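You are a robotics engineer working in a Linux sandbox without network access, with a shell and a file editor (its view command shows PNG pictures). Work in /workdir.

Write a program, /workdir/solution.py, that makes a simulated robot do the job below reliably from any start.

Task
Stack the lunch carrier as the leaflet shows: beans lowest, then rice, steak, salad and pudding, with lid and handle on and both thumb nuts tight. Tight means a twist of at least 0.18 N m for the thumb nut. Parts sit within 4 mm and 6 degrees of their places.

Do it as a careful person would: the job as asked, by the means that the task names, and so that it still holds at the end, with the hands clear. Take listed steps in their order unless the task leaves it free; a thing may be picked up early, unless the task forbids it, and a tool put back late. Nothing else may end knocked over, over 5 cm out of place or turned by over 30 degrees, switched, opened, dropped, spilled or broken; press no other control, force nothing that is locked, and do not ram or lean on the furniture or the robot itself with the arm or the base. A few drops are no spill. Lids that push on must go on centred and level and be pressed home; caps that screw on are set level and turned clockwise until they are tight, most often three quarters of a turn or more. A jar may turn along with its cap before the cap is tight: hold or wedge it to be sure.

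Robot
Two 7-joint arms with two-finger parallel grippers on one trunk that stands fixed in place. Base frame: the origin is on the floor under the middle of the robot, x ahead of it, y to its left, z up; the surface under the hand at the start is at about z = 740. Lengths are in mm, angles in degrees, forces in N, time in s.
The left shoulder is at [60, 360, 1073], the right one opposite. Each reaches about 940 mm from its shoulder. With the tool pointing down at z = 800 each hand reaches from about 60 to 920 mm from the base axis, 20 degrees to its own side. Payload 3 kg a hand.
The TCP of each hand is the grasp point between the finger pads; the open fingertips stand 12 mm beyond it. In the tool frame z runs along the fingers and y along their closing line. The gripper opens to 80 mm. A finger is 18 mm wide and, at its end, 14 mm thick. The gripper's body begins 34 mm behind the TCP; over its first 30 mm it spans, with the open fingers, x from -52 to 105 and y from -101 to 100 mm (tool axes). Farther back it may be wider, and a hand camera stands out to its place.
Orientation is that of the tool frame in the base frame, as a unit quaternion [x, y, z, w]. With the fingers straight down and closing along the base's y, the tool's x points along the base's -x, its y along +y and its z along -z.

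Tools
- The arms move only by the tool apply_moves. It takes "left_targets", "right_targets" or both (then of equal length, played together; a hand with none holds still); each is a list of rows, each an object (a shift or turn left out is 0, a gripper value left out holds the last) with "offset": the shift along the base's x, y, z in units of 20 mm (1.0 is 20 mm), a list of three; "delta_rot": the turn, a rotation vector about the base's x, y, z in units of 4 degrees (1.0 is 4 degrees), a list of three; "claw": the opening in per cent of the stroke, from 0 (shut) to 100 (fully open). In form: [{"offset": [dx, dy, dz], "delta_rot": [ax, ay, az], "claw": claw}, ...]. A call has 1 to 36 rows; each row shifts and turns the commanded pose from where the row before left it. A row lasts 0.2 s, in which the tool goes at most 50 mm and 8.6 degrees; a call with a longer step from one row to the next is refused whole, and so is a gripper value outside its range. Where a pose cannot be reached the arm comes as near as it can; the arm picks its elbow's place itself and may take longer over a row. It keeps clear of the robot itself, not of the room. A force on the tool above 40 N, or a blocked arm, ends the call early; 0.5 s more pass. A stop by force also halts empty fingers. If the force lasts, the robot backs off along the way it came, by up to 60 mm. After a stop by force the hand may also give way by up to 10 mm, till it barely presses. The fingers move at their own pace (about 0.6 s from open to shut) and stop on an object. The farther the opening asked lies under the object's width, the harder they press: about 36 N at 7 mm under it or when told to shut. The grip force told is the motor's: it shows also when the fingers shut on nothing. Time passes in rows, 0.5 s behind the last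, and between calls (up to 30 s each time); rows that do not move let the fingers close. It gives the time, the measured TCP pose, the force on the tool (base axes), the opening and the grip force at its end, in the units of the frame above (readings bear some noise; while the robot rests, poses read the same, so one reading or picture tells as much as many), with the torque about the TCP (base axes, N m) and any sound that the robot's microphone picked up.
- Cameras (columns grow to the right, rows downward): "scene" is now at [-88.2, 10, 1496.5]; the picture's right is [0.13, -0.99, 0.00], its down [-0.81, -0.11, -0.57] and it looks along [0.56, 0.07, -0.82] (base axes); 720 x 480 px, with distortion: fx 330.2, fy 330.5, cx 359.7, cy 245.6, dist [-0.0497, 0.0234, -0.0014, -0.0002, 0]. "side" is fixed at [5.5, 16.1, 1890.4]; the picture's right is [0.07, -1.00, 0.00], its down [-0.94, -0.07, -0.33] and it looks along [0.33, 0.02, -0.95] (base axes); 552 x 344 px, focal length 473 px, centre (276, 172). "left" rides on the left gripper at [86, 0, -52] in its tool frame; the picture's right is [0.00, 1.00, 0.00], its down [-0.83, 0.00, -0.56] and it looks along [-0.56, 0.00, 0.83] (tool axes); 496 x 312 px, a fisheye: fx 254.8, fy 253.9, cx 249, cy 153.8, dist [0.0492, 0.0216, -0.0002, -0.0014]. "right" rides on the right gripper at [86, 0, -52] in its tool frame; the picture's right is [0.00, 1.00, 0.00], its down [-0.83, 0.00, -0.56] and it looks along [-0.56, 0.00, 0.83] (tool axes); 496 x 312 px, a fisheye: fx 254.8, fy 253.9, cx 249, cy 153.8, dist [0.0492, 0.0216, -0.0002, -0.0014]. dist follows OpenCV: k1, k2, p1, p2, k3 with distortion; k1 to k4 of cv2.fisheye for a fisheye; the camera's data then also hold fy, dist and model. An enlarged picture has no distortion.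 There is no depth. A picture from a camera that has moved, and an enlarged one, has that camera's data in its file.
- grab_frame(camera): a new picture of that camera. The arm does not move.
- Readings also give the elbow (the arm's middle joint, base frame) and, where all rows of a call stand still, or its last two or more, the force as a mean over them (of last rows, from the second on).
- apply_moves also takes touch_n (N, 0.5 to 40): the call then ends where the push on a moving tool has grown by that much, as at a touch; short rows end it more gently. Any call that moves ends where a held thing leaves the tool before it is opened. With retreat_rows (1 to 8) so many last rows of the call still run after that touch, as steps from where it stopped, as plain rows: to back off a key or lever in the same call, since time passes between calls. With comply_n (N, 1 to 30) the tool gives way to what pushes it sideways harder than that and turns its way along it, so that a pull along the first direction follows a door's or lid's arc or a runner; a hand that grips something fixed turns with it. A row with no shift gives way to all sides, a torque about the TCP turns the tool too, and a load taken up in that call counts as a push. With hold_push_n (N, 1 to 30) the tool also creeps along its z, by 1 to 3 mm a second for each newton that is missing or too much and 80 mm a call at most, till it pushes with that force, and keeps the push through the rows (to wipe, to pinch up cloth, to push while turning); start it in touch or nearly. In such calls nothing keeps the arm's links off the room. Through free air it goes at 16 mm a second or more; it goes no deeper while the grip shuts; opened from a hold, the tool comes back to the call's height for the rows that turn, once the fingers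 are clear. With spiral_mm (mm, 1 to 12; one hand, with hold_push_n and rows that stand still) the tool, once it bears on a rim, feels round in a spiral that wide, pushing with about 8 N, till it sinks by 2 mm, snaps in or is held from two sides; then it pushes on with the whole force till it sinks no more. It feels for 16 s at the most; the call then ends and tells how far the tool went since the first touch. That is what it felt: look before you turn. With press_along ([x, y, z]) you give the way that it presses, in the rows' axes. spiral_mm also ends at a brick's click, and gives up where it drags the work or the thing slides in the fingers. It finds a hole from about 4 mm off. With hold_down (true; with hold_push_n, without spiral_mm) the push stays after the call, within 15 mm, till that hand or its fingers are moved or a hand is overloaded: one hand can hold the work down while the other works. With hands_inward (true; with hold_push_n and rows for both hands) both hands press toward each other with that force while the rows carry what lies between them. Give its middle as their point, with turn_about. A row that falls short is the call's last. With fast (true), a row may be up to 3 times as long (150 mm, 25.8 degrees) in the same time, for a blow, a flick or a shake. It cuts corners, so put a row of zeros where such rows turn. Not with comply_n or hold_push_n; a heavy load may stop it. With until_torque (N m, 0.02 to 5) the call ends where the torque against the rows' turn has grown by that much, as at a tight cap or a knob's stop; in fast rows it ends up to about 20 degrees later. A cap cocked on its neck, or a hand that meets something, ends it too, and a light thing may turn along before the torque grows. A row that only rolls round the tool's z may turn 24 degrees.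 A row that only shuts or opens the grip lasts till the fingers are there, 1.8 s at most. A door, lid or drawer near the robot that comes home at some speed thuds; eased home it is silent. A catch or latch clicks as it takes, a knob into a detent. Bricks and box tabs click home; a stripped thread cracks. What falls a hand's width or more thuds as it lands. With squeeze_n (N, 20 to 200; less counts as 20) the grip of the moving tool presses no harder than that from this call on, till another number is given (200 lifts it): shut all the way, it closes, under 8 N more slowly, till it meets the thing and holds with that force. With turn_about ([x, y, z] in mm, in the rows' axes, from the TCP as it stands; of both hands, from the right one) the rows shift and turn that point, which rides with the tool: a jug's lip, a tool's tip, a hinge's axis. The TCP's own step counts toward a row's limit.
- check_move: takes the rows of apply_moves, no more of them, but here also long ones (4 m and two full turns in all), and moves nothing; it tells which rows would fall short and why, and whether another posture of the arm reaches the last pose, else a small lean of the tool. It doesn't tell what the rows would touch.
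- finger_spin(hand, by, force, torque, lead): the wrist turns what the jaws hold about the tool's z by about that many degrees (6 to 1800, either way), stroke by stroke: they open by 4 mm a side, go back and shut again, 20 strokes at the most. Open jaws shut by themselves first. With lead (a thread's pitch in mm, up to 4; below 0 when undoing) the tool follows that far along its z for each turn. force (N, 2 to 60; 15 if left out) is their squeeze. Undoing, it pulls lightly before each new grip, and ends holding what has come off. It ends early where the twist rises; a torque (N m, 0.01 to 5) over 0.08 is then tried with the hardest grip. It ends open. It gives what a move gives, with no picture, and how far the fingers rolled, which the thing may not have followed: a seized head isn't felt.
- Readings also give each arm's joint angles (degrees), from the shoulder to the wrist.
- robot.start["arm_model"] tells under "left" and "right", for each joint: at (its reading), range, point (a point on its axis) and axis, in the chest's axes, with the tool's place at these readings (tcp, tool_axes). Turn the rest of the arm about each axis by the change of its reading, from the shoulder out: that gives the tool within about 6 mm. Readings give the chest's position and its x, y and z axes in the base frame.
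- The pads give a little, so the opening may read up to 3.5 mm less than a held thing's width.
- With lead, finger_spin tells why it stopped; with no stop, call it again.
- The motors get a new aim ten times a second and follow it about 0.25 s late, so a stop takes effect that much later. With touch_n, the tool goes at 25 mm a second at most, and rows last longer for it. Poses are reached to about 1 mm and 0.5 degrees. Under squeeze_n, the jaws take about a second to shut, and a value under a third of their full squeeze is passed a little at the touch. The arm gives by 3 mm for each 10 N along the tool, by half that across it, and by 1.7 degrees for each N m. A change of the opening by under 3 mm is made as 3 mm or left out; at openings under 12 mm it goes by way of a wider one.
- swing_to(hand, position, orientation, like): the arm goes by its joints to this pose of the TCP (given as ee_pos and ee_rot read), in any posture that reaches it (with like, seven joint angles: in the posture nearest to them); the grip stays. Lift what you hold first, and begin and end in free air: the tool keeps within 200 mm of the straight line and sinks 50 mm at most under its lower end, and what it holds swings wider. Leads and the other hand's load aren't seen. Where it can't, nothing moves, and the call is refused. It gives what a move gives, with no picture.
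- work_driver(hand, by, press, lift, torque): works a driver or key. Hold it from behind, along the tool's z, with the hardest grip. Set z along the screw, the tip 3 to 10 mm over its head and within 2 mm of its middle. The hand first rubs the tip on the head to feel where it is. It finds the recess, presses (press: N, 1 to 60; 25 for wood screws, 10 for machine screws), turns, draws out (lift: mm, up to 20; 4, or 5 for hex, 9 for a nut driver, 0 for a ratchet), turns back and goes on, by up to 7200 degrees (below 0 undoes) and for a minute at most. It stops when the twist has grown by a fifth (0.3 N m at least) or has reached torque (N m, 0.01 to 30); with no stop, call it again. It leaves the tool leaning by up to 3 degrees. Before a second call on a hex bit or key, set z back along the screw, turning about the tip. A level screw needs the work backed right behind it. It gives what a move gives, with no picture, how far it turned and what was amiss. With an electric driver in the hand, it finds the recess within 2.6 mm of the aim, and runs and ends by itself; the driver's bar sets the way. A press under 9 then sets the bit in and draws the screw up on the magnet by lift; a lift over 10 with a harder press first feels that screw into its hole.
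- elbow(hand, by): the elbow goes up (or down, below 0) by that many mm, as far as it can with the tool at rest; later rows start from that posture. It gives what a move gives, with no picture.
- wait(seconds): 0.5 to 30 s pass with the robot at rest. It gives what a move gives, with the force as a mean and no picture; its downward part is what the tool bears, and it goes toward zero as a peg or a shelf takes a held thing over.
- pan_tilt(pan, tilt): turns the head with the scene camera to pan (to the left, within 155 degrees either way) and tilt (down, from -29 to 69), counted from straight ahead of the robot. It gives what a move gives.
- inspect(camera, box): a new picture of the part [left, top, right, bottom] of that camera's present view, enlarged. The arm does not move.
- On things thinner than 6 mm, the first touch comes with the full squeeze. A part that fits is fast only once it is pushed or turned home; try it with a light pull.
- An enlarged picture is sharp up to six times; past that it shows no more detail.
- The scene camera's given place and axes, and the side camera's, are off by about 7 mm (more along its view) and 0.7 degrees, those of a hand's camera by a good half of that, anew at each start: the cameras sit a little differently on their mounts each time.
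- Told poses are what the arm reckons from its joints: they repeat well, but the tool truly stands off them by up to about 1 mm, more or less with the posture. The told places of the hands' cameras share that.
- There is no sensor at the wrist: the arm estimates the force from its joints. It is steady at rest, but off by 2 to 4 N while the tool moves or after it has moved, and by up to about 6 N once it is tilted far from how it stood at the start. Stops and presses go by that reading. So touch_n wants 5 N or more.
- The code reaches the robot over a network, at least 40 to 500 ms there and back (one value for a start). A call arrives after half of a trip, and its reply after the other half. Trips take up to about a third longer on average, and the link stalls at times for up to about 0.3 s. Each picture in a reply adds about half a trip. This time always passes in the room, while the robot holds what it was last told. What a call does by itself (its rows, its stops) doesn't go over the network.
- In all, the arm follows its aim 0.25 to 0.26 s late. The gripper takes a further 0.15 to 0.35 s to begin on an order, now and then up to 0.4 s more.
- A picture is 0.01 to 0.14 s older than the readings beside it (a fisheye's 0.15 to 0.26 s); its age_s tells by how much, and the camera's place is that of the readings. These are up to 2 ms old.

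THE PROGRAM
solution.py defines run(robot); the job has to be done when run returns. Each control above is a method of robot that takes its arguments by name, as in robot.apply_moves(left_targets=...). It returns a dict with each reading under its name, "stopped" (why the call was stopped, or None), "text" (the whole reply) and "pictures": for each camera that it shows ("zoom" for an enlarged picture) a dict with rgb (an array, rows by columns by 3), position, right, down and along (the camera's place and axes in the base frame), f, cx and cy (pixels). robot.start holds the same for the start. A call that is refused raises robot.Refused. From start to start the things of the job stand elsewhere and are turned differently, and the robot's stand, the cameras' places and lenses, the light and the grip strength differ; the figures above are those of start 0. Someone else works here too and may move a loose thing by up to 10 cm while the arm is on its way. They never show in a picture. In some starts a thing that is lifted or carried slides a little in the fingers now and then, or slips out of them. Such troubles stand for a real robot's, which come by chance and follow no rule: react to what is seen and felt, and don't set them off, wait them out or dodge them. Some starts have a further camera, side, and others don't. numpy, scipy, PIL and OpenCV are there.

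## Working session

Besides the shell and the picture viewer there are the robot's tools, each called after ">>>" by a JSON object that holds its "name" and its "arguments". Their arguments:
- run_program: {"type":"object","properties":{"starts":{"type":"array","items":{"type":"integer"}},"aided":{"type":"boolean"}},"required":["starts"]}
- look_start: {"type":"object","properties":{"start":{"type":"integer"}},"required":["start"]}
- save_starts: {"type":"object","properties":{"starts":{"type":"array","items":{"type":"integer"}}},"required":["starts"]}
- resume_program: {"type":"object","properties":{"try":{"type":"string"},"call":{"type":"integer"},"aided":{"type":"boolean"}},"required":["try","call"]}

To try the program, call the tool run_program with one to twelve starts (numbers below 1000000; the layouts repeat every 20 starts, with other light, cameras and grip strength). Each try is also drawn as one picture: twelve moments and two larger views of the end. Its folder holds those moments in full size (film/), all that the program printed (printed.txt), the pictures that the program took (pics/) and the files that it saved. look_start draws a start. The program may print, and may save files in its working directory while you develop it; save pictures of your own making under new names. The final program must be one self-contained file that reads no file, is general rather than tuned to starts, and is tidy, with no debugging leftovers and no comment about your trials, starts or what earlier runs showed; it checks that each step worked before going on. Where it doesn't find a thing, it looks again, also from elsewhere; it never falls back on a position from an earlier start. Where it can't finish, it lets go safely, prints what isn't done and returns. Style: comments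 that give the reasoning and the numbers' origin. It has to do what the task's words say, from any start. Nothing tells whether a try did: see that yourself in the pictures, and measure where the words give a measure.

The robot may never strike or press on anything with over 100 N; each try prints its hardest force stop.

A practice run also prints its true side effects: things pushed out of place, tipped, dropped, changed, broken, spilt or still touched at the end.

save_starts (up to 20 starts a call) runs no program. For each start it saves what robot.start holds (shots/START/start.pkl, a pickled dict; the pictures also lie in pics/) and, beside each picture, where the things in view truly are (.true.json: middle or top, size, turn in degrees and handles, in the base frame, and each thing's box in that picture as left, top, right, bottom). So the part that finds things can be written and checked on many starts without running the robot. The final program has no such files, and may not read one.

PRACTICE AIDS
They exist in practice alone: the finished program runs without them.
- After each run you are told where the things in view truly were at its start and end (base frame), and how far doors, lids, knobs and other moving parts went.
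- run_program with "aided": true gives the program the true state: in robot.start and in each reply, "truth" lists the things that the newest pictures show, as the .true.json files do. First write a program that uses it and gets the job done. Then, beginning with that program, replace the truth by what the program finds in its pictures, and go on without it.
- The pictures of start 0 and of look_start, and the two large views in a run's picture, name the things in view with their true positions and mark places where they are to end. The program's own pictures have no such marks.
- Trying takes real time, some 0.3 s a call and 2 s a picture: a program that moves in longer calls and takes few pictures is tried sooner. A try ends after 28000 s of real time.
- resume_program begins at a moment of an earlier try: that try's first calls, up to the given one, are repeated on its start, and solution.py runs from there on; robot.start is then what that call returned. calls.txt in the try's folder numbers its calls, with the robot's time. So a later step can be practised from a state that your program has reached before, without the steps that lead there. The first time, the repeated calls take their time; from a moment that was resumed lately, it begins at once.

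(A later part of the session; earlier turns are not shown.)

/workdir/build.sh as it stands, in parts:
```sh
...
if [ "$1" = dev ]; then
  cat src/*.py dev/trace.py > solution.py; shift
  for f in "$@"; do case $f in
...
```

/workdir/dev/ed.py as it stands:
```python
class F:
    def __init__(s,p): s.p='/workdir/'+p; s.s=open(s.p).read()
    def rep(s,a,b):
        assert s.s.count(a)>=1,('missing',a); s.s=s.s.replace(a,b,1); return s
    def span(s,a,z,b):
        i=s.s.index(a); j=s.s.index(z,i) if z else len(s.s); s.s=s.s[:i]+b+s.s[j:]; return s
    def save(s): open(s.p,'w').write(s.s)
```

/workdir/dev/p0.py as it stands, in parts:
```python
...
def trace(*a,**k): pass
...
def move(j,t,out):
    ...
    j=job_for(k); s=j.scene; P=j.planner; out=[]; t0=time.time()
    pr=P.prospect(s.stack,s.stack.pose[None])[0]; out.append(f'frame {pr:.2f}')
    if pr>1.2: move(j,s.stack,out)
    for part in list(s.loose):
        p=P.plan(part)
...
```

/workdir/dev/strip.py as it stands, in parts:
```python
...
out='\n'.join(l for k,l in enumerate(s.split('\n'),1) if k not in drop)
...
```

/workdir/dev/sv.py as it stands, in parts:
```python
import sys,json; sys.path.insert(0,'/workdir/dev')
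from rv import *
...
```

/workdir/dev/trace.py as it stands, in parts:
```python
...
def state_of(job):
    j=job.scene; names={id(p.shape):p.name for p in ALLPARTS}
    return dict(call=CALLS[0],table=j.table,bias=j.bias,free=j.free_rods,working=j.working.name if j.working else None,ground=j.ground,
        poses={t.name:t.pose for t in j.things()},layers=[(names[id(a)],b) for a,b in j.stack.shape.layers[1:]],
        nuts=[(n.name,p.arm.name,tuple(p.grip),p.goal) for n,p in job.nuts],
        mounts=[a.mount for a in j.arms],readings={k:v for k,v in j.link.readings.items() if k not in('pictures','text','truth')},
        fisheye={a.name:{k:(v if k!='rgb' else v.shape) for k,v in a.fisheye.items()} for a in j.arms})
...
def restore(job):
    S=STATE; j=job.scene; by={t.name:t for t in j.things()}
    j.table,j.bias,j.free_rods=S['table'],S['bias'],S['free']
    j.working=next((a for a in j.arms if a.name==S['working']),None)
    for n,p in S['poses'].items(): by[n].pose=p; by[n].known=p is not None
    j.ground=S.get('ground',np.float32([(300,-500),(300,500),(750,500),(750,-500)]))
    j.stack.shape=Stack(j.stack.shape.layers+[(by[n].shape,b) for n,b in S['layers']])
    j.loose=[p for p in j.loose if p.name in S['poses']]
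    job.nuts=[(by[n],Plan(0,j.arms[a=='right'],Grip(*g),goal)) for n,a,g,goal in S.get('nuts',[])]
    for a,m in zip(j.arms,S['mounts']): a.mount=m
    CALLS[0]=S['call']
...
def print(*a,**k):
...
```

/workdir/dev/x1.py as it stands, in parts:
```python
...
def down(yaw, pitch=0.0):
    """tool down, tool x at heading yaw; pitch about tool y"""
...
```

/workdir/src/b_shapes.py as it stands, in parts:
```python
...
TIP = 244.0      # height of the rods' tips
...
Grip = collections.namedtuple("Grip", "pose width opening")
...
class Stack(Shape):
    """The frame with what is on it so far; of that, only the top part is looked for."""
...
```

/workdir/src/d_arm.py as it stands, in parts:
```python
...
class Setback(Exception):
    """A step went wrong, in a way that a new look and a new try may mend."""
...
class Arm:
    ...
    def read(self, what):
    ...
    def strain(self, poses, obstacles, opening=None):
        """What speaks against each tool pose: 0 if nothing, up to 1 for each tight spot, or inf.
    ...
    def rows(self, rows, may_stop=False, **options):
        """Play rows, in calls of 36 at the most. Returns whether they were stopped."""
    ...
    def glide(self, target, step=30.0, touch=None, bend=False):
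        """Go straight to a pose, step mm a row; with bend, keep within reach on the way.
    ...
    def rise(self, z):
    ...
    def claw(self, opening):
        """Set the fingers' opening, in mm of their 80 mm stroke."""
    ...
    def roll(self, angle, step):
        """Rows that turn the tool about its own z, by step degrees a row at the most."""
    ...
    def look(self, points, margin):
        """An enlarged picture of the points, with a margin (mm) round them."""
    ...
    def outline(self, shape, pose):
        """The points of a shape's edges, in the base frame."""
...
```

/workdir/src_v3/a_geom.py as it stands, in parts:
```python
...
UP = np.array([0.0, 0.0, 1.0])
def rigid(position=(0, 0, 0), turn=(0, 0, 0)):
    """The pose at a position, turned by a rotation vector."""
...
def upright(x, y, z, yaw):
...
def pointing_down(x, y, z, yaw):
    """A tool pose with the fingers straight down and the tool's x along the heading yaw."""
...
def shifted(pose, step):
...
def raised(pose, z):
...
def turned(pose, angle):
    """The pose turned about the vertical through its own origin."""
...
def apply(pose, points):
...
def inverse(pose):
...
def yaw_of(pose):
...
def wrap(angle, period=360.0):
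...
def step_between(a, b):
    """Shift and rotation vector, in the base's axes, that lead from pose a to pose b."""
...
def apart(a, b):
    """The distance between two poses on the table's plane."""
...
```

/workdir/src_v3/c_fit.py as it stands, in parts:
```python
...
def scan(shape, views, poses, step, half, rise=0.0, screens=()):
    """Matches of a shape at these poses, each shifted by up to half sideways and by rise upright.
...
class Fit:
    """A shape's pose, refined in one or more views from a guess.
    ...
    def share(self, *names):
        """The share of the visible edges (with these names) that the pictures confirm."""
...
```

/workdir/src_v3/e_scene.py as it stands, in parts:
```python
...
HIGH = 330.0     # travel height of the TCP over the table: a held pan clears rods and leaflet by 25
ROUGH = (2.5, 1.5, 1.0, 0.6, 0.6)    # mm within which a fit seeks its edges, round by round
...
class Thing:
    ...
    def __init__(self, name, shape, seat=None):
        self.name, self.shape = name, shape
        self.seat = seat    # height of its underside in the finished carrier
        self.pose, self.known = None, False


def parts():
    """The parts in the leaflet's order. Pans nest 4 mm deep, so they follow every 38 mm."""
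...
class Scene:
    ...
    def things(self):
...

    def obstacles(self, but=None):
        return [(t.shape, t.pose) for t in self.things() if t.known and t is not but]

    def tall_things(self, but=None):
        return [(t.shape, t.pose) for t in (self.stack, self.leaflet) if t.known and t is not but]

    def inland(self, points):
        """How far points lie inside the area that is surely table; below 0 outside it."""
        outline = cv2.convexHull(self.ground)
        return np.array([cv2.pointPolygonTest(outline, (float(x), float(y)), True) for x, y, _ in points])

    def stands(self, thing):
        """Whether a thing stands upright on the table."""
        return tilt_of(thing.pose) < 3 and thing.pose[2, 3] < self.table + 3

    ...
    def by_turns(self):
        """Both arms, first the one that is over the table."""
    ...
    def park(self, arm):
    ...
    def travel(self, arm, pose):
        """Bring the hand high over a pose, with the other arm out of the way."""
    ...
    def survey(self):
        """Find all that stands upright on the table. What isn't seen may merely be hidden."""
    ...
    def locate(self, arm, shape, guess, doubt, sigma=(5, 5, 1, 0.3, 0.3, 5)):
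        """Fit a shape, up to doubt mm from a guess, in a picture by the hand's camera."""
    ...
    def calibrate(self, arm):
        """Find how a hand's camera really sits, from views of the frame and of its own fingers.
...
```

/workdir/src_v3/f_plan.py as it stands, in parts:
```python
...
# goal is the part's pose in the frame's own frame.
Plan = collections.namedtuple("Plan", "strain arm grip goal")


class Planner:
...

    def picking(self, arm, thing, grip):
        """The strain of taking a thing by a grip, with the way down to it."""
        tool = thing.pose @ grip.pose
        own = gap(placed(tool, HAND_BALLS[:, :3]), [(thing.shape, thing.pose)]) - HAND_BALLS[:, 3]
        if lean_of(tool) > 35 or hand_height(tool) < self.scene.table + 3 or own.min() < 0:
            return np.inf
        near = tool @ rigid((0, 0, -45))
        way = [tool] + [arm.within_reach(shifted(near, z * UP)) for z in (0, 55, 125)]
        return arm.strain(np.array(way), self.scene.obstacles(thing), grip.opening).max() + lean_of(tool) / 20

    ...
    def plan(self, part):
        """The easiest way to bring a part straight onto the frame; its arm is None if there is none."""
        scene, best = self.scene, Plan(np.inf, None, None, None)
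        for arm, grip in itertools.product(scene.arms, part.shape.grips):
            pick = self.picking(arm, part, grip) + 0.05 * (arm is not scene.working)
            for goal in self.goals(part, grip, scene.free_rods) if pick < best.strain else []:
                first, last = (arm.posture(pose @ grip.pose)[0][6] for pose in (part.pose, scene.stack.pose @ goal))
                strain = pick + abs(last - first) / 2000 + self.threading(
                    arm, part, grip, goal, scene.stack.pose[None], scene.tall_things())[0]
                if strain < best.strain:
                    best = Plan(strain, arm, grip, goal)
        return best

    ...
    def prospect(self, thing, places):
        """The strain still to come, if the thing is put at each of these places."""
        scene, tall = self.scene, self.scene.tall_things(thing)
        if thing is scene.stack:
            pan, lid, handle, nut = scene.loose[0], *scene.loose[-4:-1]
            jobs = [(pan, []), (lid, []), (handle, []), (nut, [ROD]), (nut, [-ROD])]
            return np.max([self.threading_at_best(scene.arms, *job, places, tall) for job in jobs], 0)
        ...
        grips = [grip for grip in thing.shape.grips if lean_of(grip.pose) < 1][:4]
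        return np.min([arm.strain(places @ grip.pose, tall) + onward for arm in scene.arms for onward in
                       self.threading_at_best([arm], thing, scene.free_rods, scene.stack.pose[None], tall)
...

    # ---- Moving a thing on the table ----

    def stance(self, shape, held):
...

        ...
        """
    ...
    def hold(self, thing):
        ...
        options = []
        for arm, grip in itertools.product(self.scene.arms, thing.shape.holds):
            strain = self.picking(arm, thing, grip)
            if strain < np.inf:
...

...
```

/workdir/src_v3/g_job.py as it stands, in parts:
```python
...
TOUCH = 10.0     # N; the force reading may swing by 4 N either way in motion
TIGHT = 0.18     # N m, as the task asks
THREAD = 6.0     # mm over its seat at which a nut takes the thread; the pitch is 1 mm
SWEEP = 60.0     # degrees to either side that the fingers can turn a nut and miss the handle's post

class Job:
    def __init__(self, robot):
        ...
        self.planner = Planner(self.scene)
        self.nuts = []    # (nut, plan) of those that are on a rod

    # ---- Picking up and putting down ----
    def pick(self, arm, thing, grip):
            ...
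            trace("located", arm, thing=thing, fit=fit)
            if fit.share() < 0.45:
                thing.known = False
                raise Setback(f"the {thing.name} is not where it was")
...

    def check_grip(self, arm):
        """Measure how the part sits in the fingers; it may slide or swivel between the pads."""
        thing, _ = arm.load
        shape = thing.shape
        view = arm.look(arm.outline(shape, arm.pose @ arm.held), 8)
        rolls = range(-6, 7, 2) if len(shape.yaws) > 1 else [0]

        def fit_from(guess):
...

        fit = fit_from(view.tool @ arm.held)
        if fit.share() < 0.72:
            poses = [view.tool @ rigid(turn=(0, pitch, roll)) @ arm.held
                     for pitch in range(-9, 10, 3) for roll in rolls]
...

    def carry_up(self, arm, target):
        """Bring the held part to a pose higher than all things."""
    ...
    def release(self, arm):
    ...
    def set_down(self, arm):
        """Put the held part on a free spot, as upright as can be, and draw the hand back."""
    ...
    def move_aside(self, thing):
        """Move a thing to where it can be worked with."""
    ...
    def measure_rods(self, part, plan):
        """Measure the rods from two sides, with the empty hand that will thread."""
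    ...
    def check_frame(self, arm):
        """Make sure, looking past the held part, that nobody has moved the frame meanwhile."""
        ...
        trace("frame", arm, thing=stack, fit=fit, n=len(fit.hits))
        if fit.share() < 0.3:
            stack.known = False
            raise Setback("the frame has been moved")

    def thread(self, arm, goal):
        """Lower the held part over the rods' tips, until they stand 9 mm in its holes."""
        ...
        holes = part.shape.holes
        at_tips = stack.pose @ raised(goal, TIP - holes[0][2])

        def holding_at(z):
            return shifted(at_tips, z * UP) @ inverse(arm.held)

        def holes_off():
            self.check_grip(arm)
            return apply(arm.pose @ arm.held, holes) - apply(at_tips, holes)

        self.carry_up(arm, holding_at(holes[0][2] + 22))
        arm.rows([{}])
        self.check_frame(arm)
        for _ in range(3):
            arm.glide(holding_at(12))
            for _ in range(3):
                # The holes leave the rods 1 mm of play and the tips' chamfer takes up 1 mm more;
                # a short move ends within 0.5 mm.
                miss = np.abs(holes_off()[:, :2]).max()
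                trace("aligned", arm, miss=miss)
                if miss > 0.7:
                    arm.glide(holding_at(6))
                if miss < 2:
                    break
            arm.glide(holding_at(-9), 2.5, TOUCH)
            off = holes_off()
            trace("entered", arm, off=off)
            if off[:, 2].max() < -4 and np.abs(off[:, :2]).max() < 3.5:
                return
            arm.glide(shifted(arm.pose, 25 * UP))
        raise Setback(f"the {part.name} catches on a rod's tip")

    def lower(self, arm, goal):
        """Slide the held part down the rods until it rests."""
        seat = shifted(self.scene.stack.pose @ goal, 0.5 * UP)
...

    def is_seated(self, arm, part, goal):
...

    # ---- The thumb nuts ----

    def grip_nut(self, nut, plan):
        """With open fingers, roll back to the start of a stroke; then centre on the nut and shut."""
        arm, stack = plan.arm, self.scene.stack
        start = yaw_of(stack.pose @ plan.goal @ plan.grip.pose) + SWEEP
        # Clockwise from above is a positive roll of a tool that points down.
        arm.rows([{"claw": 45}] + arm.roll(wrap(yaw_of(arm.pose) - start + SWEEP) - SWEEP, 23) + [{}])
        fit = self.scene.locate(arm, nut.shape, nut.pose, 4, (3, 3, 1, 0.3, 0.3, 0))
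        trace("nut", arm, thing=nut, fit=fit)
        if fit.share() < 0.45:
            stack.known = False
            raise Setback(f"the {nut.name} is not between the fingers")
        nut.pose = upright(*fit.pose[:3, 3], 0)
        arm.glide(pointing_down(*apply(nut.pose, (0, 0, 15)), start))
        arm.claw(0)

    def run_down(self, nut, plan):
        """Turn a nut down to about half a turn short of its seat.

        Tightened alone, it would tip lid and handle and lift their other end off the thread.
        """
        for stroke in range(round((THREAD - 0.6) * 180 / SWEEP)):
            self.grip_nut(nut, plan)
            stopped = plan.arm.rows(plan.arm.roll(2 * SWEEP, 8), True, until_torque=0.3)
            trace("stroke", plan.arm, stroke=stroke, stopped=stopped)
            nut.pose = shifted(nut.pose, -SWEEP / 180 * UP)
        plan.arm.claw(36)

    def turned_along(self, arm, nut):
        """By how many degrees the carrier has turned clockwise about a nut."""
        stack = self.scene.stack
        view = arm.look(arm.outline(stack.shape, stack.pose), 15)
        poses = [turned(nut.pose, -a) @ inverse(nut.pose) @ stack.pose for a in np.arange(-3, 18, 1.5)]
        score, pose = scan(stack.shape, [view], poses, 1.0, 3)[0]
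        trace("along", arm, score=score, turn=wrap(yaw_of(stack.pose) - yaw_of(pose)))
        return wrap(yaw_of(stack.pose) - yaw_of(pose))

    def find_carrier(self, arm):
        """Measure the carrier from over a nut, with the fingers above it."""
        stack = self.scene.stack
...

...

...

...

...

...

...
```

```bash
cd /workdir; cat > /tmp/e2.py <<'E'
import sys; sys.path.insert(0,'/workdir/dev')
from ed import F
f=F('src/e_scene.py')
f.span('    def obstacles(self','    def inland','''    def obstacles(self, but=None):
        return [(t.shape, t.pose) for t in self.things() if t.known and t is not but]

    def tall_things(self, but=None):
        return [(t.shape, t.pose) for t in (self.stack, self.leaflet) if t.known and t is not but]

    def at_turn_of(self, part):
        """The obstacles as they will be when a part's turn comes; the frame is the first."""
        turn = self.loose.index(part)
        layers = self.stack.shape.layers + [(p.shape, p.seat * UP) for p in self.loose[:turn]]
        later = [t for t in (*self.loose[turn + 1:], self.leaflet) if t.known]
        return [(Stack(layers), self.stack.pose)] + [(t.shape, t.pose) for t in later]

''')
f.save()
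f=F('src/f_plan.py')
f.rep('def picking(self, arm, thing, grip):','def picking(self, arm, thing, grip, obstacles):')
f.rep('arm.strain(np.array(way), self.scene.obstacles(thing), grip.opening)','arm.strain(np.array(way), obstacles, grip.opening)')
f.rep('''        scene, best = self.scene, Plan(np.inf, None, None, None)
''','''        scene, best, obstacles = self.scene, NO_PLAN, self.scene.at_turn_of(part)
''')
f.rep('''        for arm, grip in itertools.product(scene.arms, part.shape.grips):
            pick = self.picking(arm, part, grip) +''','''        for arm, grip in itertools.product(scene.arms, part.shape.grips) if scene.stands(part) else []:
            pick = self.picking(arm, part, grip, obstacles) +''')
f.rep('''Plan = collections.namedtuple("Plan", "strain arm grip goal")
''','''Plan = collections.namedtuple("Plan", "strain arm grip goal")
NO_PLAN = Plan(np.inf, None, None, None)
''')
f.rep('strain = self.picking(arm, thing, grip)','strain = self.picking(arm, thing, grip, self.scene.obstacles(thing))')
f.rep('''        return np.min([arm.strain(places @ grip.pose, tall) + onward''','''        then = scene.at_turn_of(thing)
        return np.min([arm.strain(places @ grip.pose, then) + onward''')
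f.rep('''    # ---- Moving a thing on the table ----
''','''    def misplaced(self):
        """The first thing that has to be moved while the frame is still empty and light, if any."""
        scene = self.scene
        if self.prospect(scene.stack, scene.stack.pose[None])[0] > 1.2:
            return scene.stack
        return next((part for part in scene.loose if part.known and self.plan(part) is NO_PLAN), None)

    # ---- Moving a thing on the table ----
''')
f.save()
f=F('src/g_job.py')
f.rep('''SWEEP = 60.0 ''','''# Shifts along the tool's x and y by which a part that catches is tried again; holes catch from
# 1.3 mm off. A picture leaves most doubt along x, which is the camera's line of sight.
FEEL = [(0, 0), (-1.3, 0), (1.3, 0), (0, 1.3), (0, -1.3), (-2.6, 0), (2.6, 0)]
SWEEP = 60.0 ''')
f.rep('''        self.nuts = []    # (nut, plan) of those that are on a rod
''','''        self.nuts = []          # the nuts that are on a rod
        self.cleared = False    # whether all things stand where they can be worked with
''')
f.rep('''        thing, _ = arm.load
        shape = thing.shape
        view = arm.look(arm.outline(shape, arm.pose @ arm.held), 8)
''','''        thing, grip = arm.load
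        shape = thing.shape
        view = arm.look(arm.outline(shape, arm.pose @ arm.held), 8)
        # Whatever else it does, the jaws keep it centred along their closing line and square to it.
        shift, turn = step_between(np.eye(4), arm.held @ grip.pose)
        held = rigid(shift * (1, 0, 1), turn * (0, 1, 1)) @ inverse(grip.pose)
''')
f.rep('fit = fit_from(view.tool @ arm.held)','fit = fit_from(view.tool @ held)')
f.rep('rigid(turn=(0, pitch, roll)) @ arm.held','rigid(turn=(0, pitch, roll)) @ held')
f.span('''        at_tips = stack.pose @ raised(goal''','''    def lower(''','''        at_tips = stack.pose @ raised(goal, TIP - holes[0][2])

        def holding_at(z):
            return shifted(aim, z * UP) @ inverse(arm.held)

        def holes_off():
            self.check_grip(arm)
            return apply(arm.pose @ arm.held, holes) - apply(aim, holes)

        aim = at_tips
        self.carry_up(arm, holding_at(holes[0][2] + 22))
        arm.rows([{}])
        self.check_frame(arm)
        for shift in FEEL:
            aim = shifted(at_tips, arm.pose[:3, :2] @ shift * (1, 1, 0))
            arm.glide(holding_at(12))
            for _ in range(3):
                # A short move ends within 0.5 mm.
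                miss = np.abs(holes_off()[:, :2]).max()
                trace("aligned", arm, miss=miss)
                if miss > 0.7:
                    arm.glide(holding_at(6))
                if miss < 2:
                    break
            arm.glide(holding_at(-9), 2.5, TOUCH)
            off = holes_off()
            trace("entered", arm, off=off, shift=shift)
            if off[:, 2].max() < -4 and np.abs(off[:, :2]).max() < 3.5:
                return
            arm.glide(shifted(arm.pose, 18 * UP))
        raise Setback(f"the {part.name} catches on a rod's tip")

''')
f.rep('if fit.share() < 0.3:\n            stack.known','if fit.share() < 0.45:\n            stack.known')
f.span('''    # ---- The thumb nuts''',None,'''    # ---- The thumb nuts ----

    def over_nut(self, nut, height, roll=0.0):
        """The tool's pose over a nut on its rod; without a roll, the jaws close across the handle."""
        yaw = yaw_of(self.scene.stack.pose @ nut.plan.goal @ nut.plan.grip.pose)
        return pointing_down(*nut.pose[:2, 3], nut.pose[2, 3] + height, yaw + roll)

    def find_carrier(self, arm):
        """Measure the carrier from over a nut, with the fingers above it."""
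        stack = self.scene.stack
        fit = self.scene.locate(arm, stack.shape, stack.pose, 40)
        trace("stack", arm, thing=stack, fit=fit)
        if fit.share() < 0.4:
            stack.known = False
            raise Setback("the carrier is not where it was")
        stack.pose = upright(*fit.pose[:2, 3], self.scene.table, yaw_of(fit.pose))

    def go_over(self, nut):
        """Bring the open fingers 50 mm over a nut on its rod, and measure the carrier."""
        scene, arm = self.scene, nut.plan.arm
        if scene.working is not arm or apart(arm.pose, nut.pose) > 20 or arm.pose[2, 3] < nut.pose[2, 3]:
            nut.pose = raised(scene.stack.pose @ nut.plan.goal, nut.pose[2, 3])
            scene.travel(arm, self.over_nut(nut, 0))
        arm.claw(36)
        arm.glide(raised(arm.pose, nut.pose[2, 3] + 65))
        arm.glide(self.over_nut(nut, 65))
        self.find_carrier(arm)
        nut.pose = raised(scene.stack.pose @ nut.plan.goal, nut.pose[2, 3])

    def go_round(self, nut):
        """From over a nut, lower the open fingers to either side of it."""
        arm = nut.plan.arm
        arm.glide(self.over_nut(nut, 40, -SWEEP))
        fit = self.scene.locate(arm, nut.shape, nut.pose, 5, (3, 3, 1, 0.3, 0.3, 0))
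        trace("round", arm, thing=nut, fit=fit)
        if fit.share() < 0.45:
            raise Setback(f"the {nut.name} can't be made out on its rod")
        nut.pose = upright(*fit.pose[:3, 3], 0)
        if arm.glide(self.over_nut(nut, 15, -SWEEP), 5, TOUCH):
            raise Setback(f"the fingers don't get round the {nut.name}")

    def grip_nut(self, nut):
        """With open fingers, roll back to the start of a stroke; then centre on the nut and shut.

        Off centre, each stroke would drag the carrier. Views from both ends of the roll fix the
        nut's place, and its height too.
        """
        arm = nut.plan.arm
        views = [arm.look(arm.outline(nut.shape, nut.pose), 4)]
        # Clockwise from above is a positive roll of a tool that points down.
        back = wrap(yaw_of(arm.pose) - yaw_of(self.over_nut(nut, 0))) - SWEEP
        arm.rows(arm.roll(back, 23) + [{}])
        views.append(arm.look(arm.outline(nut.shape, nut.pose), 4))
        fit = Fit(nut.shape, views, scan(nut.shape, views, [nut.pose], 1.0, 4)[0][1], (3, 3, 2, 0.3, 0.3, 0), ROUGH)
        trace("nut", arm, thing=nut, fit=fit, over=fit.pose[2, 3] - self.scene.table - nut.seat,
              off=(inverse(arm.pose) @ fit.pose)[:2, 3])
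        if fit.share() < 0.45:
            raise Setback(f"the {nut.name} is not between the fingers")
        nut.pose = upright(*fit.pose[:3, 3], 0)
        arm.glide(self.over_nut(nut, 15, SWEEP))
        arm.claw(0)

    def run_down(self, nut):
        """Turn a nut down to about half a turn short of its seat.

        Tightened alone, it would tip lid and handle and lift their other end off the thread.
        """
        arm, heights, turns = nut.plan.arm, [], [nut.turns]
        self.go_over(nut)
        self.go_round(nut)
        while nut.turns < THREAD - 0.7 and len(heights) < 9:
            self.grip_nut(nut)
            heights.append(nut.pose[2, 3])
            before = yaw_of(arm.pose)
            stopped = arm.rows(arm.roll(2 * SWEEP, 8), True, until_torque=0.45)
            nut.turns += wrap(before - yaw_of(arm.pose)) / 360
            turns.append(nut.turns)
            trace("stroke", arm, turns=nut.turns, stopped=stopped)
            arm.claw(36)
        # With a pitch of 1 mm it must have sunk by as many millimetres as it was given turns.
        given, sunk = turns[-2] - turns[0], heights[0] - heights[-1]
        if sunk < given - 1.2 or nut.turns < turns[0] + 0.1:
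            nut.turns = turns[0] + max(sunk, 0)
            raise Setback(f"the {nut.name} doesn't run down its thread")

    def turned_along(self, arm, nut):
        """By how many degrees the carrier has turned clockwise about a nut."""
        stack = self.scene.stack
        view = arm.look(arm.outline(stack.shape, stack.pose), 15)
        poses = [turned(nut.pose, -a) @ inverse(nut.pose) @ stack.pose for a in np.arange(-3, 18, 1.5)]
        score, pose = scan(stack.shape, [view], poses, 1.0, 3)[0]
        trace("along", arm, score=score, turn=wrap(yaw_of(stack.pose) - yaw_of(pose)))
        return wrap(yaw_of(stack.pose) - yaw_of(pose))

    def tighten(self, nut):
        """Turn a nut until its twist is surely over TIGHT. Returns how far the fingers turned.

        The twist is read from the joints: each reading scatters by 0.07 N m about an offset.
        So the offset is taken in free air, and the nut is turned in steps of 10 degrees until
        the mean of the last few readings is over the mark by three times its own scatter.
        """
        arm, twists = nut.plan.arm, []

        def step():
            arm.rows(arm.roll(10, 5) + [{}, {}], True, until_torque=0.6)
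            return arm.read("wrist_torque")[2]

        def is_tight():
            counts = np.arange(1, len(twists) + 1)
            return np.any(np.cumsum(twists[::-1]) / counts > TIGHT + 0.01 + 0.2 / np.sqrt(counts))

        self.go_over(nut)
        arm.glide(self.over_nut(nut, 65, SWEEP))
        idle = [step() for _ in range(12)]
        offset = np.mean(idle)
        trace("idle", arm, idle=idle)
        self.go_round(nut)
        for _ in range(10):
            self.grip_nut(nut)
            for _ in range(round(SWEEP / 5)):
                twists.append(step() - offset)
                trace("twist", arm, twist=twists[-1], offset=offset)
                # From about 0.3 N m on the carrier turns along, and it tips if that goes on.
                along = twists[-1] > 0.1 and self.turned_along(arm, nut) > 4
                if along or is_tight():
                    break
            arm.claw(36)
            if along or is_tight():
                self.go_over(nut)
            if is_tight():
                return 10 * len(twists)
            if along:
                self.go_round(nut)
        raise Setback(f"the {nut.name} doesn't get tight")

    def tighten_both(self):
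        """Tighten the nuts by turns, until one is found to be tight still."""
        for count, nut in enumerate(3 * self.nuts[::-1]):
            if self.tighten(nut) <= 50 and count > 0:
                return
        raise Setback("the thumb nuts don't stay tight")

    # ---- The whole ----

    def stack_part(self, part, plan):
        scene, arm, is_nut = self.scene, plan.arm, isinstance(part.shape, Nut)
        rest = shifted(plan.goal, THREAD * is_nut * UP)
        self.measure_rods(part, plan)
        self.pick(arm, part, plan.grip)
        self.thread(arm, plan.goal)
        self.lower(arm, rest)
        self.release(arm)
        if not self.is_seated(arm, part, rest):
            raise Setback(f"the {part.name} is not in its place")
        part.plan = plan
        if is_nut:
            scene.free_rods.remove(round(plan.goal[0, 3]))
            self.nuts.append(part)
        scene.stack.shape = Stack(scene.stack.shape.layers + [(part.shape, plan.goal[:3, 3])])
        scene.loose.remove(part)
        trace("checkpoint", None, job=self)

    def prepare(self):
        scene = self.scene
        scene.survey()
        surveyed = scene.stack.pose
        for arm in scene.arms[::-1]:
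            scene.calibrate(arm)
        scene.bias = (scene.stack.pose - surveyed)[:3, 3] * (1, 1, 0)
        for thing in [*scene.loose, scene.leaflet]:
            if thing.known:
                thing.pose = raised(shifted(thing.pose, scene.bias), scene.table)
        trace("checkpoint", None, job=self)

    def next_step(self):
        scene = self.scene
        for arm in scene.arms:
            if arm.held is not None:
                arm.rise(scene.table + HIGH)
                self.set_down(arm)
        if not all(thing.known for thing in [scene.stack, *scene.loose[:1]]):
            scene.survey()
        if not scene.stack.known:
            raise Setback("the frame can't be seen")
        if not self.cleared:
            thing = self.planner.misplaced()
            self.cleared = thing is None
            if thing is not None:
                self.move_aside(thing)
        elif self.nuts and self.nuts[-1].turns < THREAD - 0.7:
            self.run_down(self.nuts[-1])
            trace("checkpoint", None, job=self)
        elif not scene.loose:
            self.tighten_both()
            return True
        elif not scene.loose[0].known:
            raise Setback(f"the {scene.loose[0].name} can't be seen")
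        else:
            part, plan = scene.loose[0], self.planner.plan(scene.loose[0])
            trace("plan", plan.arm, part=part, plan=plan)
            if plan is NO_PLAN:
                self.move_aside(part)
            else:
                self.stack_part(part, plan)
        return False

    def run(self):
        scene, done, failures = self.scene, False, 0
        self.prepare()
        for _ in range(50):
            left = len(scene.loose)
            try:
                done = self.next_step()
            except Setback as setback:
                print("Setback:", setback)
                trace("setback " + str(setback), None, job=self, slip=isinstance(setback, Slip))
                failures += 1 - 0.7 * isinstance(setback, Slip)
            failures *= len(scene.loose) == left
            if done or failures >= 3:
                break
        for arm in scene.by_turns():
            scene.park(arm)
        print("Done." if done else "Not done: " + ", ".join([p.name for p in scene.loose] + ["tightening"]))


def run(robot):
    Job(robot).run()
''')
f.save()
f=F('src/e_scene.py')
f.rep('''        self.pose, self.known = None, False
''','''        self.pose, self.known = None, False
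        self.plan = None    # how it came onto the rods
        self.turns = 0.0    # of a nut: how far it has been run down
''')
f.save()
f=F('dev/trace.py')
f.rep("nuts=[(n.name,p.arm.name,tuple(p.grip),p.goal) for n,p in job.nuts],","nuts=[(n.name,n.plan.arm.name,tuple(n.plan.grip),n.plan.goal,n.pose,n.turns) for n in job.nuts],cleared=job.cleared,")
f.rep("    job.nuts=[(by[n],Plan(0,j.arms[a=='right'],Grip(*g),goal)) for n,a,g,goal in S.get('nuts',[])]\n","""    for n,a,g,goal,pose,turns in S.get('nuts',[]):
        t=by[n]; t.plan,t.pose,t.turns=Plan(0,j.arms[a=='right'],Grip(*g),goal),pose,turns; job.nuts.append(t)
    job.cleared=S.get('cleared',True)
""")
f.save()
f=F('dev/p0.py')
f.span("    pr=P.prospect","    for part in list","""    for _ in range(5):
        t=P.misplaced()
        if t is None or not move(j,t,out): break
    out.append(f'{time.time()-t0:.0f}s')
""")
f.save()
E
python3 /tmp/e2.py; ./build.sh dev; (python3 dev/p0.py 0 1 2 3 4 5 6 7 8 9 > /tmp/p0a.txt & python3 dev/p0.py 10 11 12 13 14 15 16 17 18 19 >/tmp/p0b.txt; wait); cat /tmp/p0a.txt /tmp/p0b.txt | sed -E 's#/h?[0-9]+/[0-9.]+##g'
```

```text
 0 2s bea l0.7 ric l0.1 ste r0.1 sal l0.3 pud l0.0 lid r0.4 han r1.6 fir r0.4 sec l0.7 16.0
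 1 2s bea l0.1 ric r0.1 ste r0.1 sal l0.2 pud r0.1 lid l0.7 han r0.1 fir r0.7 sec r0.8 18.2
 2 2s bea l0.1 ric r0.1 ste r0.3 sal l0.8 pud l0.1 lid r0.4 han l0.1 fir l0.7 sec l1.8 22.5
 3 3s bea l0.1 ric l0.1 ste l0.0 sal r0.8 pud r0.0 lid r0.3 han r0.0 fir l0.4 sec l1.0 19.3
 4 3s bea l0.1 ric r0.1 ste r0.2 sal l0.4 pud l0.0 lid r0.6 han r0.0 fir r0.3 sec l0.4 21.6
 5 [move bean  l lean0 [571. 481.]->[400. -50.] -6->130 tilt 0 c3.4 5s] 8s bea r1.5 ric l1.0 ste r0.4 sal l0.1 pud l0.1 lid r0.5 han l0.2 fir l1.4 sec r0.5 25.9
 6 3s bea l0.1 ric l0.1 ste r0.1 sal l0.1 pud l0.0 lid r0.4 han r0.1 fir r0.3 sec l0.5 20.7
 7 2s bea l0.7 ric l0.1 ste l0.0 sal l0.1 pud l0.0 lid r0.4 han r0.0 fir l1.6 sec r0.4 17.3
 8 [move secon r lean30 [ 278. -272.]->[ 400. -250.] 53->48 tilt 0 c0.3 6s] 11s bea l0.1 ric l0.1 ste r0.6 sal l0.1 pud l0.0 lid r0.7 han r0.0 fir r0.8 sec l0.4 27.7
 9 2s bea l1.2 ric r0.2 ste l0.1 sal l0.0 pud l0.0 lid r0.4 han l0.1 fir l0.3 sec l1.0 23.5
10 2s bea l0.7 ric r0.2 ste r0.0 sal l0.1 pud l0.0 lid r0.4 han r0.0 fir r0.4 sec r0.9 14.5
11 [move handl r lean20 [ 491. -247.]->[ 525. -300.] 174->-143 tilt 0 c0.3 3s] 5s bea l0.1 ric r0.9 ste r0.0 sal l0.1 pud l0.0 lid r0.4 han r0.1 fir r0.3 sec r0.4 20.0
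12 [move bean  l lean0 [549. 416.]->[500. 325.] -35->-30 tilt 0 c0.5 5s] [move secon r lean30 [ 268. -347.]->[ 375. -300.] 136->131 tilt 0 c0.7 4s] 14s bea r0.2 ric r0.0 ste r0.0 sal l2.3 pud l0.0 lid r0.4 han l0.1 fir l1.2 sec l0.6 32.3
13 2s bea l0.1 ric l0.6 ste r0.1 sal l0.7 pud l0.0 lid r0.4 han r1.3 fir l0.4 sec r0.4 18.9
14 [move frame l lean0 [740.  39.]->[725.  25.] -170->93 tilt 0 c0.1 6s] 9s bea l0.1 ric r0.1 ste r0.1 sal l0.1 pud l0.0 lid r0.7 han l0.2 fir l0.3 sec r0.5 27.0
15 [move first l lean10 [ 327. -396.]->[ 475. -100.] 170->42 tilt 0 c0.9 6s] 11s bea l1.0 ric r0.9 ste l0.1 sal l0.3 pud l0.1 lid r1.2 han l0.2 fir l0.4 sec r0.8 26.8
16 2s bea l1.1 ric r0.1 ste l0.5 sal l0.1 pud l0.2 lid r0.4 han r0.0 fir l0.6 sec l0.9 17.4
17 2s bea l0.1 ric l0.7 ste r0.5 sal l0.4 pud l0.0 lid r0.4 han r0.6 fir r0.3 sec l0.4 18.6
18 3s bea l0.1 ric l0.1 ste l0.0 sal l0.1 pud l0.0 lid r0.4 han r0.0 fir r0.3 sec l0.6 22.1
19 2s bea l0.1 ric l0.0 ste l0.3 sal l0.0 pud l0.0 lid l0.3 han l0.0 fir r1.1 sec l0.6 18.0
```

>>> {"name": "run_program", "arguments": {"starts": [5,15,8,12,21,22,23,24], "aided": true}}

```text
start 5: the program ran to its end; ended at 1248 s after 622 calls; force stops 0; side effects: none; picture: runs/023_start5/film.png
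truly, at the start (base frame, mm): carrier frame middle [323.0, 114.0, 862.0], turned -135.0 degrees; bean pan middle [571.0, 481.0, 761.0], turned -6.0 degrees; rice pan middle [510.0, 55.0, 761.0], turned -79.0 degrees; steak pan middle [364.0, 360.0, 761.0], turned 55.0 degrees; salad pan middle [350.0, 613.0, 761.0], turned -33.0 degrees; pudding pan middle [598.0, 252.0, 761.0], turned 90.0 degrees; carrier lid middle [458.0, -387.0, 752.0], turned 7.0 degrees; carrying handle middle [374.0, -162.0, 762.0], turned -170.0 degrees; thumb nut middle [271.0, -222.0, 747.0], turned -120.0 degrees; thumb nut middle [301.0, -42.0, 747.0], turned -106.0 degrees; carrier leaflet middle [774.0, 493.0, 873.0], turned -89.0 degrees
truly, at the end (base frame, mm): carrier frame middle [322.0, 113.0, 862.0], turned -136.0 degrees; bean pan middle [322.0, 113.0, 768.0], turned 44.0 degrees; rice pan middle [322.0, 113.0, 806.0], turned -136.0 degrees; steak pan middle [323.0, 113.0, 844.0], turned 44.0 degrees; salad pan middle [322.0, 113.0, 882.0], turned -136.0 degrees; pudding pan middle [323.0, 113.0, 920.0], turned -136.0 degrees; carrier lid middle [323.0, 113.0, 947.0], turned 44.0 degrees; carrying handle middle [323.0, 113.0, 981.0], turned -136.0 degrees; thumb nut middle [372.0, 162.0, 972.0], turned -95.0 degrees; thumb nut middle [272.0, 64.0, 972.0], turned 127.0 degrees
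Not done: second thumb nut, tightening

start 15: the program ran to its end; ended at 975 s after 652 calls; force stops 0; side effects: marmita nut1 is still touched; picture: runs/023_start15/film.png
truly, at the start (base frame, mm): carrier frame middle [376.0, -258.0, 862.0], turned 104.0 degrees; bean pan middle [620.0, 350.0, 761.0], turned -52.0 degrees; rice pan middle [675.0, -236.0, 761.0], turned -92.0 degrees; steak pan middle [414.0, 116.0, 761.0], turned -37.0 degrees; salad pan middle [418.0, 331.0, 761.0], turned -16.0 degrees; pudding pan middle [649.0, 120.0, 761.0], turned -103.0 degrees; carrier lid middle [578.0, -401.0, 752.0], turned -2.0 degrees; carrying handle middle [442.0, -11.0, 762.0], turned -1.0 degrees; thumb nut middle [327.0, -396.0, 747.0], turned 170.0 degrees; thumb nut middle [538.0, -525.0, 747.0], turned 179.0 degrees; carrier leaflet middle [852.0, 324.0, 873.0], turned -90.0 degrees
truly, at the end (base frame, mm): carrier frame middle [376.0, -258.0, 862.0], turned 103.0 degrees; bean pan middle [375.0, -259.0, 768.0], turned -77.0 degrees; rice pan middle [377.0, -258.0, 806.0], turned -77.0 degrees; steak pan middle [376.0, -259.0, 844.0], turned -76.0 degrees; salad pan middle [376.0, -259.0, 882.0], turned 103.0 degrees; pudding pan middle [376.0, -258.0, 920.0], turned 103.0 degrees; carrier lid middle [376.0, -258.0, 947.0], turned 103.0 degrees; carrying handle middle [376.0, -258.0, 981.0], turned -77.0 degrees; thumb nut middle [359.0, -190.0, 972.0], turned 79.0 degrees; thumb nut middle [289.0, -688.0, 1213.0], turned -147.0 degrees
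Not done: first thumb nut, second thumb nut, tightening

start 8: the program ran to its end; ended at 1248 s after 915 calls; force stops 0; side effects: none; picture: runs/023_start8/film.png
truly, at the start (base frame, mm): carrier frame middle [455.0, 50.0, 862.0], turned -90.0 degrees; bean pan middle [569.0, 513.0, 761.0], turned -66.0 degrees; rice pan middle [634.0, -111.0, 761.0], turned 148.0 degrees; steak pan middle [290.0, 273.0, 761.0], turned 16.0 degrees; salad pan middle [396.0, 491.0, 761.0], turned -99.0 degrees; pudding pan middle [479.0, 245.0, 761.0], turned -75.0 degrees; carrier lid middle [413.0, -404.0, 752.0], turned -178.0 degrees; carrying handle middle [486.0, -159.0, 762.0], turned -90.0 degrees; thumb nut middle [386.0, -81.0, 747.0], turned 15.0 degrees; thumb nut middle [278.0, -272.0, 747.0], turned 53.0 degrees; carrier leaflet middle [791.0, 406.0, 873.0], turned -89.0 degrees
truly, at the end (base frame, mm): carrier frame middle [455.0, 47.0, 862.0], turned -96.0 degrees; bean pan middle [455.0, 47.0, 768.0], turned -96.0 degrees; rice pan middle [455.0, 47.0, 806.0], turned 84.0 degrees; steak pan middle [454.0, 48.0, 844.0], turned -96.0 degrees; salad pan middle [454.0, 47.0, 882.0], turned -96.0 degrees; pudding pan middle [454.0, 48.0, 920.0], turned -96.0 degrees; carrier lid middle [454.0, 47.0, 947.0], turned -96.0 degrees; carrying handle middle [454.0, 47.0, 980.0], turned -96.0 degrees; thumb nut middle [448.0, -23.0, 972.0], turned 17.0 degrees; thumb nut middle [462.0, 117.0, 971.0], turned -162.0 degrees
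Done.

start 12: the program ran to its end; ended at 724 s after 439 calls; force stops 0; side effects: none; picture: runs/023_start12/film.png
truly, at the start (base frame, mm): carrier frame middle [593.0, -62.0, 862.0], turned 151.0 degrees; bean pan middle [549.0, 416.0, 761.0], turned -35.0 degrees; rice pan middle [523.0, -251.0, 761.0], turned 89.0 degrees; steak pan middle [354.0, 91.0, 761.0], turned -68.0 degrees; salad pan middle [322.0, 342.0, 761.0], turned 154.0 degrees; pudding pan middle [557.0, 146.0, 761.0], turned -66.0 degrees; carrier lid middle [490.0, -486.0, 752.0], turned 23.0 degrees; carrying handle middle [356.0, -148.0, 762.0], turned -77.0 degrees; thumb nut middle [265.0, -206.0, 747.0], turned 137.0 degrees; thumb nut middle [268.0, -347.0, 747.0], turned 136.0 degrees
truly, at the end (base frame, mm): carrier frame middle [593.0, -62.0, 862.0], turned 151.0 degrees; bean pan middle [593.0, -62.0, 768.0], turned -29.0 degrees; rice pan middle [593.0, -62.0, 806.0], turned 151.0 degrees; steak pan middle [594.0, -62.0, 844.0], turned -29.0 degrees; salad pan middle [593.0, -62.0, 882.0], turned 151.0 degrees; pudding pan middle [593.0, -62.0, 920.0], turned -29.0 degrees; carrier lid middle [594.0, -62.0, 947.0], turned 151.0 degrees; carrying handle middle [593.0, -62.0, 981.0], turned -29.0 degrees; thumb nut middle [265.0, -206.0, 747.0], turned 137.0 degrees; thumb nut middle [376.0, -300.0, 747.0], turned 178.0 degrees
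Not done: first thumb nut, second thumb nut, tightening

start 21: the program ran to its end; ended at 1019 s after 603 calls; force stops 0; side effects: none; picture: runs/023_start21/film.png
truly, at the start (base frame, mm): carrier frame middle [505.0, -50.0, 862.0], turned -90.0 degrees; bean pan middle [636.0, 275.0, 761.0], turned 155.0 degrees; rice pan middle [584.0, -284.0, 761.0], turned 172.0 degrees; steak pan middle [329.0, 89.0, 761.0], turned 67.0 degrees; salad pan middle [395.0, 303.0, 761.0], turned -66.0 degrees; pudding pan middle [708.0, -91.0, 761.0], turned 15.0 degrees; carrier lid middle [366.0, -322.0, 752.0], turned -100.0 degrees; carrying handle middle [563.0, -435.0, 762.0], turned -168.0 degrees; thumb nut middle [368.0, -89.0, 747.0], turned 165.0 degrees; thumb nut middle [397.0, -479.0, 747.0], turned -83.0 degrees; carrier leaflet middle [844.0, 280.0, 873.0], turned -90.0 degrees
truly, at the end (base frame, mm): carrier frame middle [505.0, -51.0, 862.0], turned -91.0 degrees; bean pan middle [505.0, -51.0, 768.0], turned 88.0 degrees; rice pan middle [505.0, -50.0, 806.0], turned 89.0 degrees; steak pan middle [505.0, -51.0, 844.0], turned 89.0 degrees; salad pan middle [506.0, -51.0, 882.0], turned -91.0 degrees; pudding pan middle [506.0, -50.0, 920.0], turned 89.0 degrees; carrier lid middle [505.0, -51.0, 947.0], turned -91.0 degrees; carrying handle middle [506.0, -50.0, 981.0], turned -92.0 degrees; thumb nut middle [352.0, -81.0, 753.0], turned -120.0 degrees; thumb nut middle [504.0, -121.0, 972.0], turned -144.0 degrees
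Not done: second thumb nut, tightening

start 22: the program ran to its end; ended at 934 s after 614 calls; force stops 0; side effects: marmita nut1 is still touched; picture: runs/023_start22/film.png
truly, at the start (base frame, mm): carrier frame middle [455.0, 100.0, 862.0], turned -90.0 degrees; bean pan middle [554.0, 509.0, 761.0], turned -52.0 degrees; rice pan middle [619.0, -112.0, 761.0], turned -118.0 degrees; steak pan middle [306.0, 127.0, 761.0], turned -80.0 degrees; salad pan middle [356.0, 391.0, 761.0], turned 98.0 degrees; pudding pan middle [530.0, 290.0, 761.0], turned -60.0 degrees; carrier lid middle [635.0, -338.0, 752.0], turned -172.0 degrees; carrying handle middle [359.0, -154.0, 762.0], turned 13.0 degrees; thumb nut middle [342.0, -261.0, 747.0], turned 92.0 degrees; thumb nut middle [316.0, -377.0, 747.0], turned 79.0 degrees; carrier leaflet middle [769.0, 489.0, 873.0], turned -91.0 degrees
truly, at the end (base frame, mm): carrier frame middle [455.0, 100.0, 862.0], turned -90.0 degrees; bean pan middle [455.0, 101.0, 768.0], turned -90.0 degrees; rice pan middle [456.0, 100.0, 806.0], turned -90.0 degrees; steak pan middle [455.0, 99.0, 844.0], turned -91.0 degrees; salad pan middle [455.0, 99.0, 882.0], turned 90.0 degrees; pudding pan middle [455.0, 100.0, 920.0], turned -91.0 degrees; carrier lid middle [455.0, 100.0, 947.0], turned -91.0 degrees; carrying handle middle [456.0, 100.0, 981.0], turned 89.0 degrees; thumb nut middle [456.0, 170.0, 972.0], turned -72.0 degrees; thumb nut middle [290.0, 688.0, 1214.0], turned -91.0 degrees
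Not done: first thumb nut, second thumb nut, tightening

start 23: the program ran to its end; ended at 1165 s after 905 calls; force stops 0; side effects: none; picture: runs/023_start23/film.png
truly, at the start (base frame, mm): carrier frame middle [637.0, 13.0, 862.0], turned 113.0 degrees; bean pan middle [518.0, 463.0, 761.0], turned -96.0 degrees; rice pan middle [555.0, -188.0, 761.0], turned 158.0 degrees; steak pan middle [302.0, -63.0, 761.0], turned 90.0 degrees; salad pan middle [318.0, 333.0, 761.0], turned -75.0 degrees; pudding pan middle [512.0, 229.0, 761.0], turned -56.0 degrees; carrier lid middle [630.0, -420.0, 752.0], turned -126.0 degrees; carrying handle middle [459.0, 23.0, 762.0], turned -66.0 degrees; thumb nut middle [410.0, -284.0, 747.0], turned -100.0 degrees; thumb nut middle [339.0, -336.0, 747.0], turned -96.0 degrees; carrier leaflet middle [755.0, 451.0, 873.0], turned -94.0 degrees
truly, at the end (base frame, mm): carrier frame middle [637.0, 13.0, 862.0], turned 112.0 degrees; bean pan middle [636.0, 12.0, 768.0], turned -68.0 degrees; rice pan middle [637.0, 13.0, 806.0], turned -68.0 degrees; steak pan middle [637.0, 13.0, 844.0], turned 111.0 degrees; salad pan middle [638.0, 12.0, 882.0], turned -69.0 degrees; pudding pan middle [638.0, 12.0, 919.0], turned -68.0 degrees; carrier lid middle [638.0, 13.0, 946.0], turned -68.0 degrees; carrying handle middle [637.0, 13.0, 980.0], turned -68.0 degrees; thumb nut middle [611.0, 78.0, 972.0], turned -147.0 degrees; thumb nut middle [663.0, -52.0, 971.0], turned 67.0 degrees
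Done.

start 24: the program ran to its end; ended at 1317 s after 888 calls; force stops 0; side effects: none; picture: runs/023_start24/film.png
truly, at the start (base frame, mm): carrier frame middle [473.0, 84.0, 862.0], turned -97.0 degrees; bean pan middle [546.0, 574.0, 761.0], turned -135.0 degrees; rice pan middle [546.0, -151.0, 761.0], turned -172.0 degrees; steak pan middle [369.0, 287.0, 761.0], turned -59.0 degrees; salad pan middle [326.0, 523.0, 761.0], turned 108.0 degrees; pudding pan middle [557.0, 300.0, 761.0], turned -2.0 degrees; carrier lid middle [438.0, -326.0, 752.0], turned 34.0 degrees; carrying handle middle [330.0, -9.0, 762.0], turned -102.0 degrees; thumb nut middle [414.0, -105.0, 747.0], turned 147.0 degrees; thumb nut middle [400.0, -169.0, 747.0], turned -150.0 degrees; carrier leaflet middle [776.0, 451.0, 873.0], turned -90.0 degrees
truly, at the end (base frame, mm): carrier frame middle [475.0, 86.0, 862.0], turned -113.0 degrees; bean pan middle [474.0, 86.0, 768.0], turned 67.0 degrees; rice pan middle [474.0, 86.0, 806.0], turned 67.0 degrees; steak pan middle [474.0, 87.0, 844.0], turned -113.0 degrees; salad pan middle [474.0, 86.0, 882.0], turned 68.0 degrees; pudding pan middle [475.0, 87.0, 920.0], turned -112.0 degrees; carrier lid middle [474.0, 86.0, 946.0], turned 68.0 degrees; carrying handle middle [474.0, 86.0, 980.0], turned -113.0 degrees; thumb nut middle [448.0, 22.0, 972.0], turned 91.0 degrees; thumb nut middle [502.0, 151.0, 971.0], turned -8.0 degrees
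Done.
```

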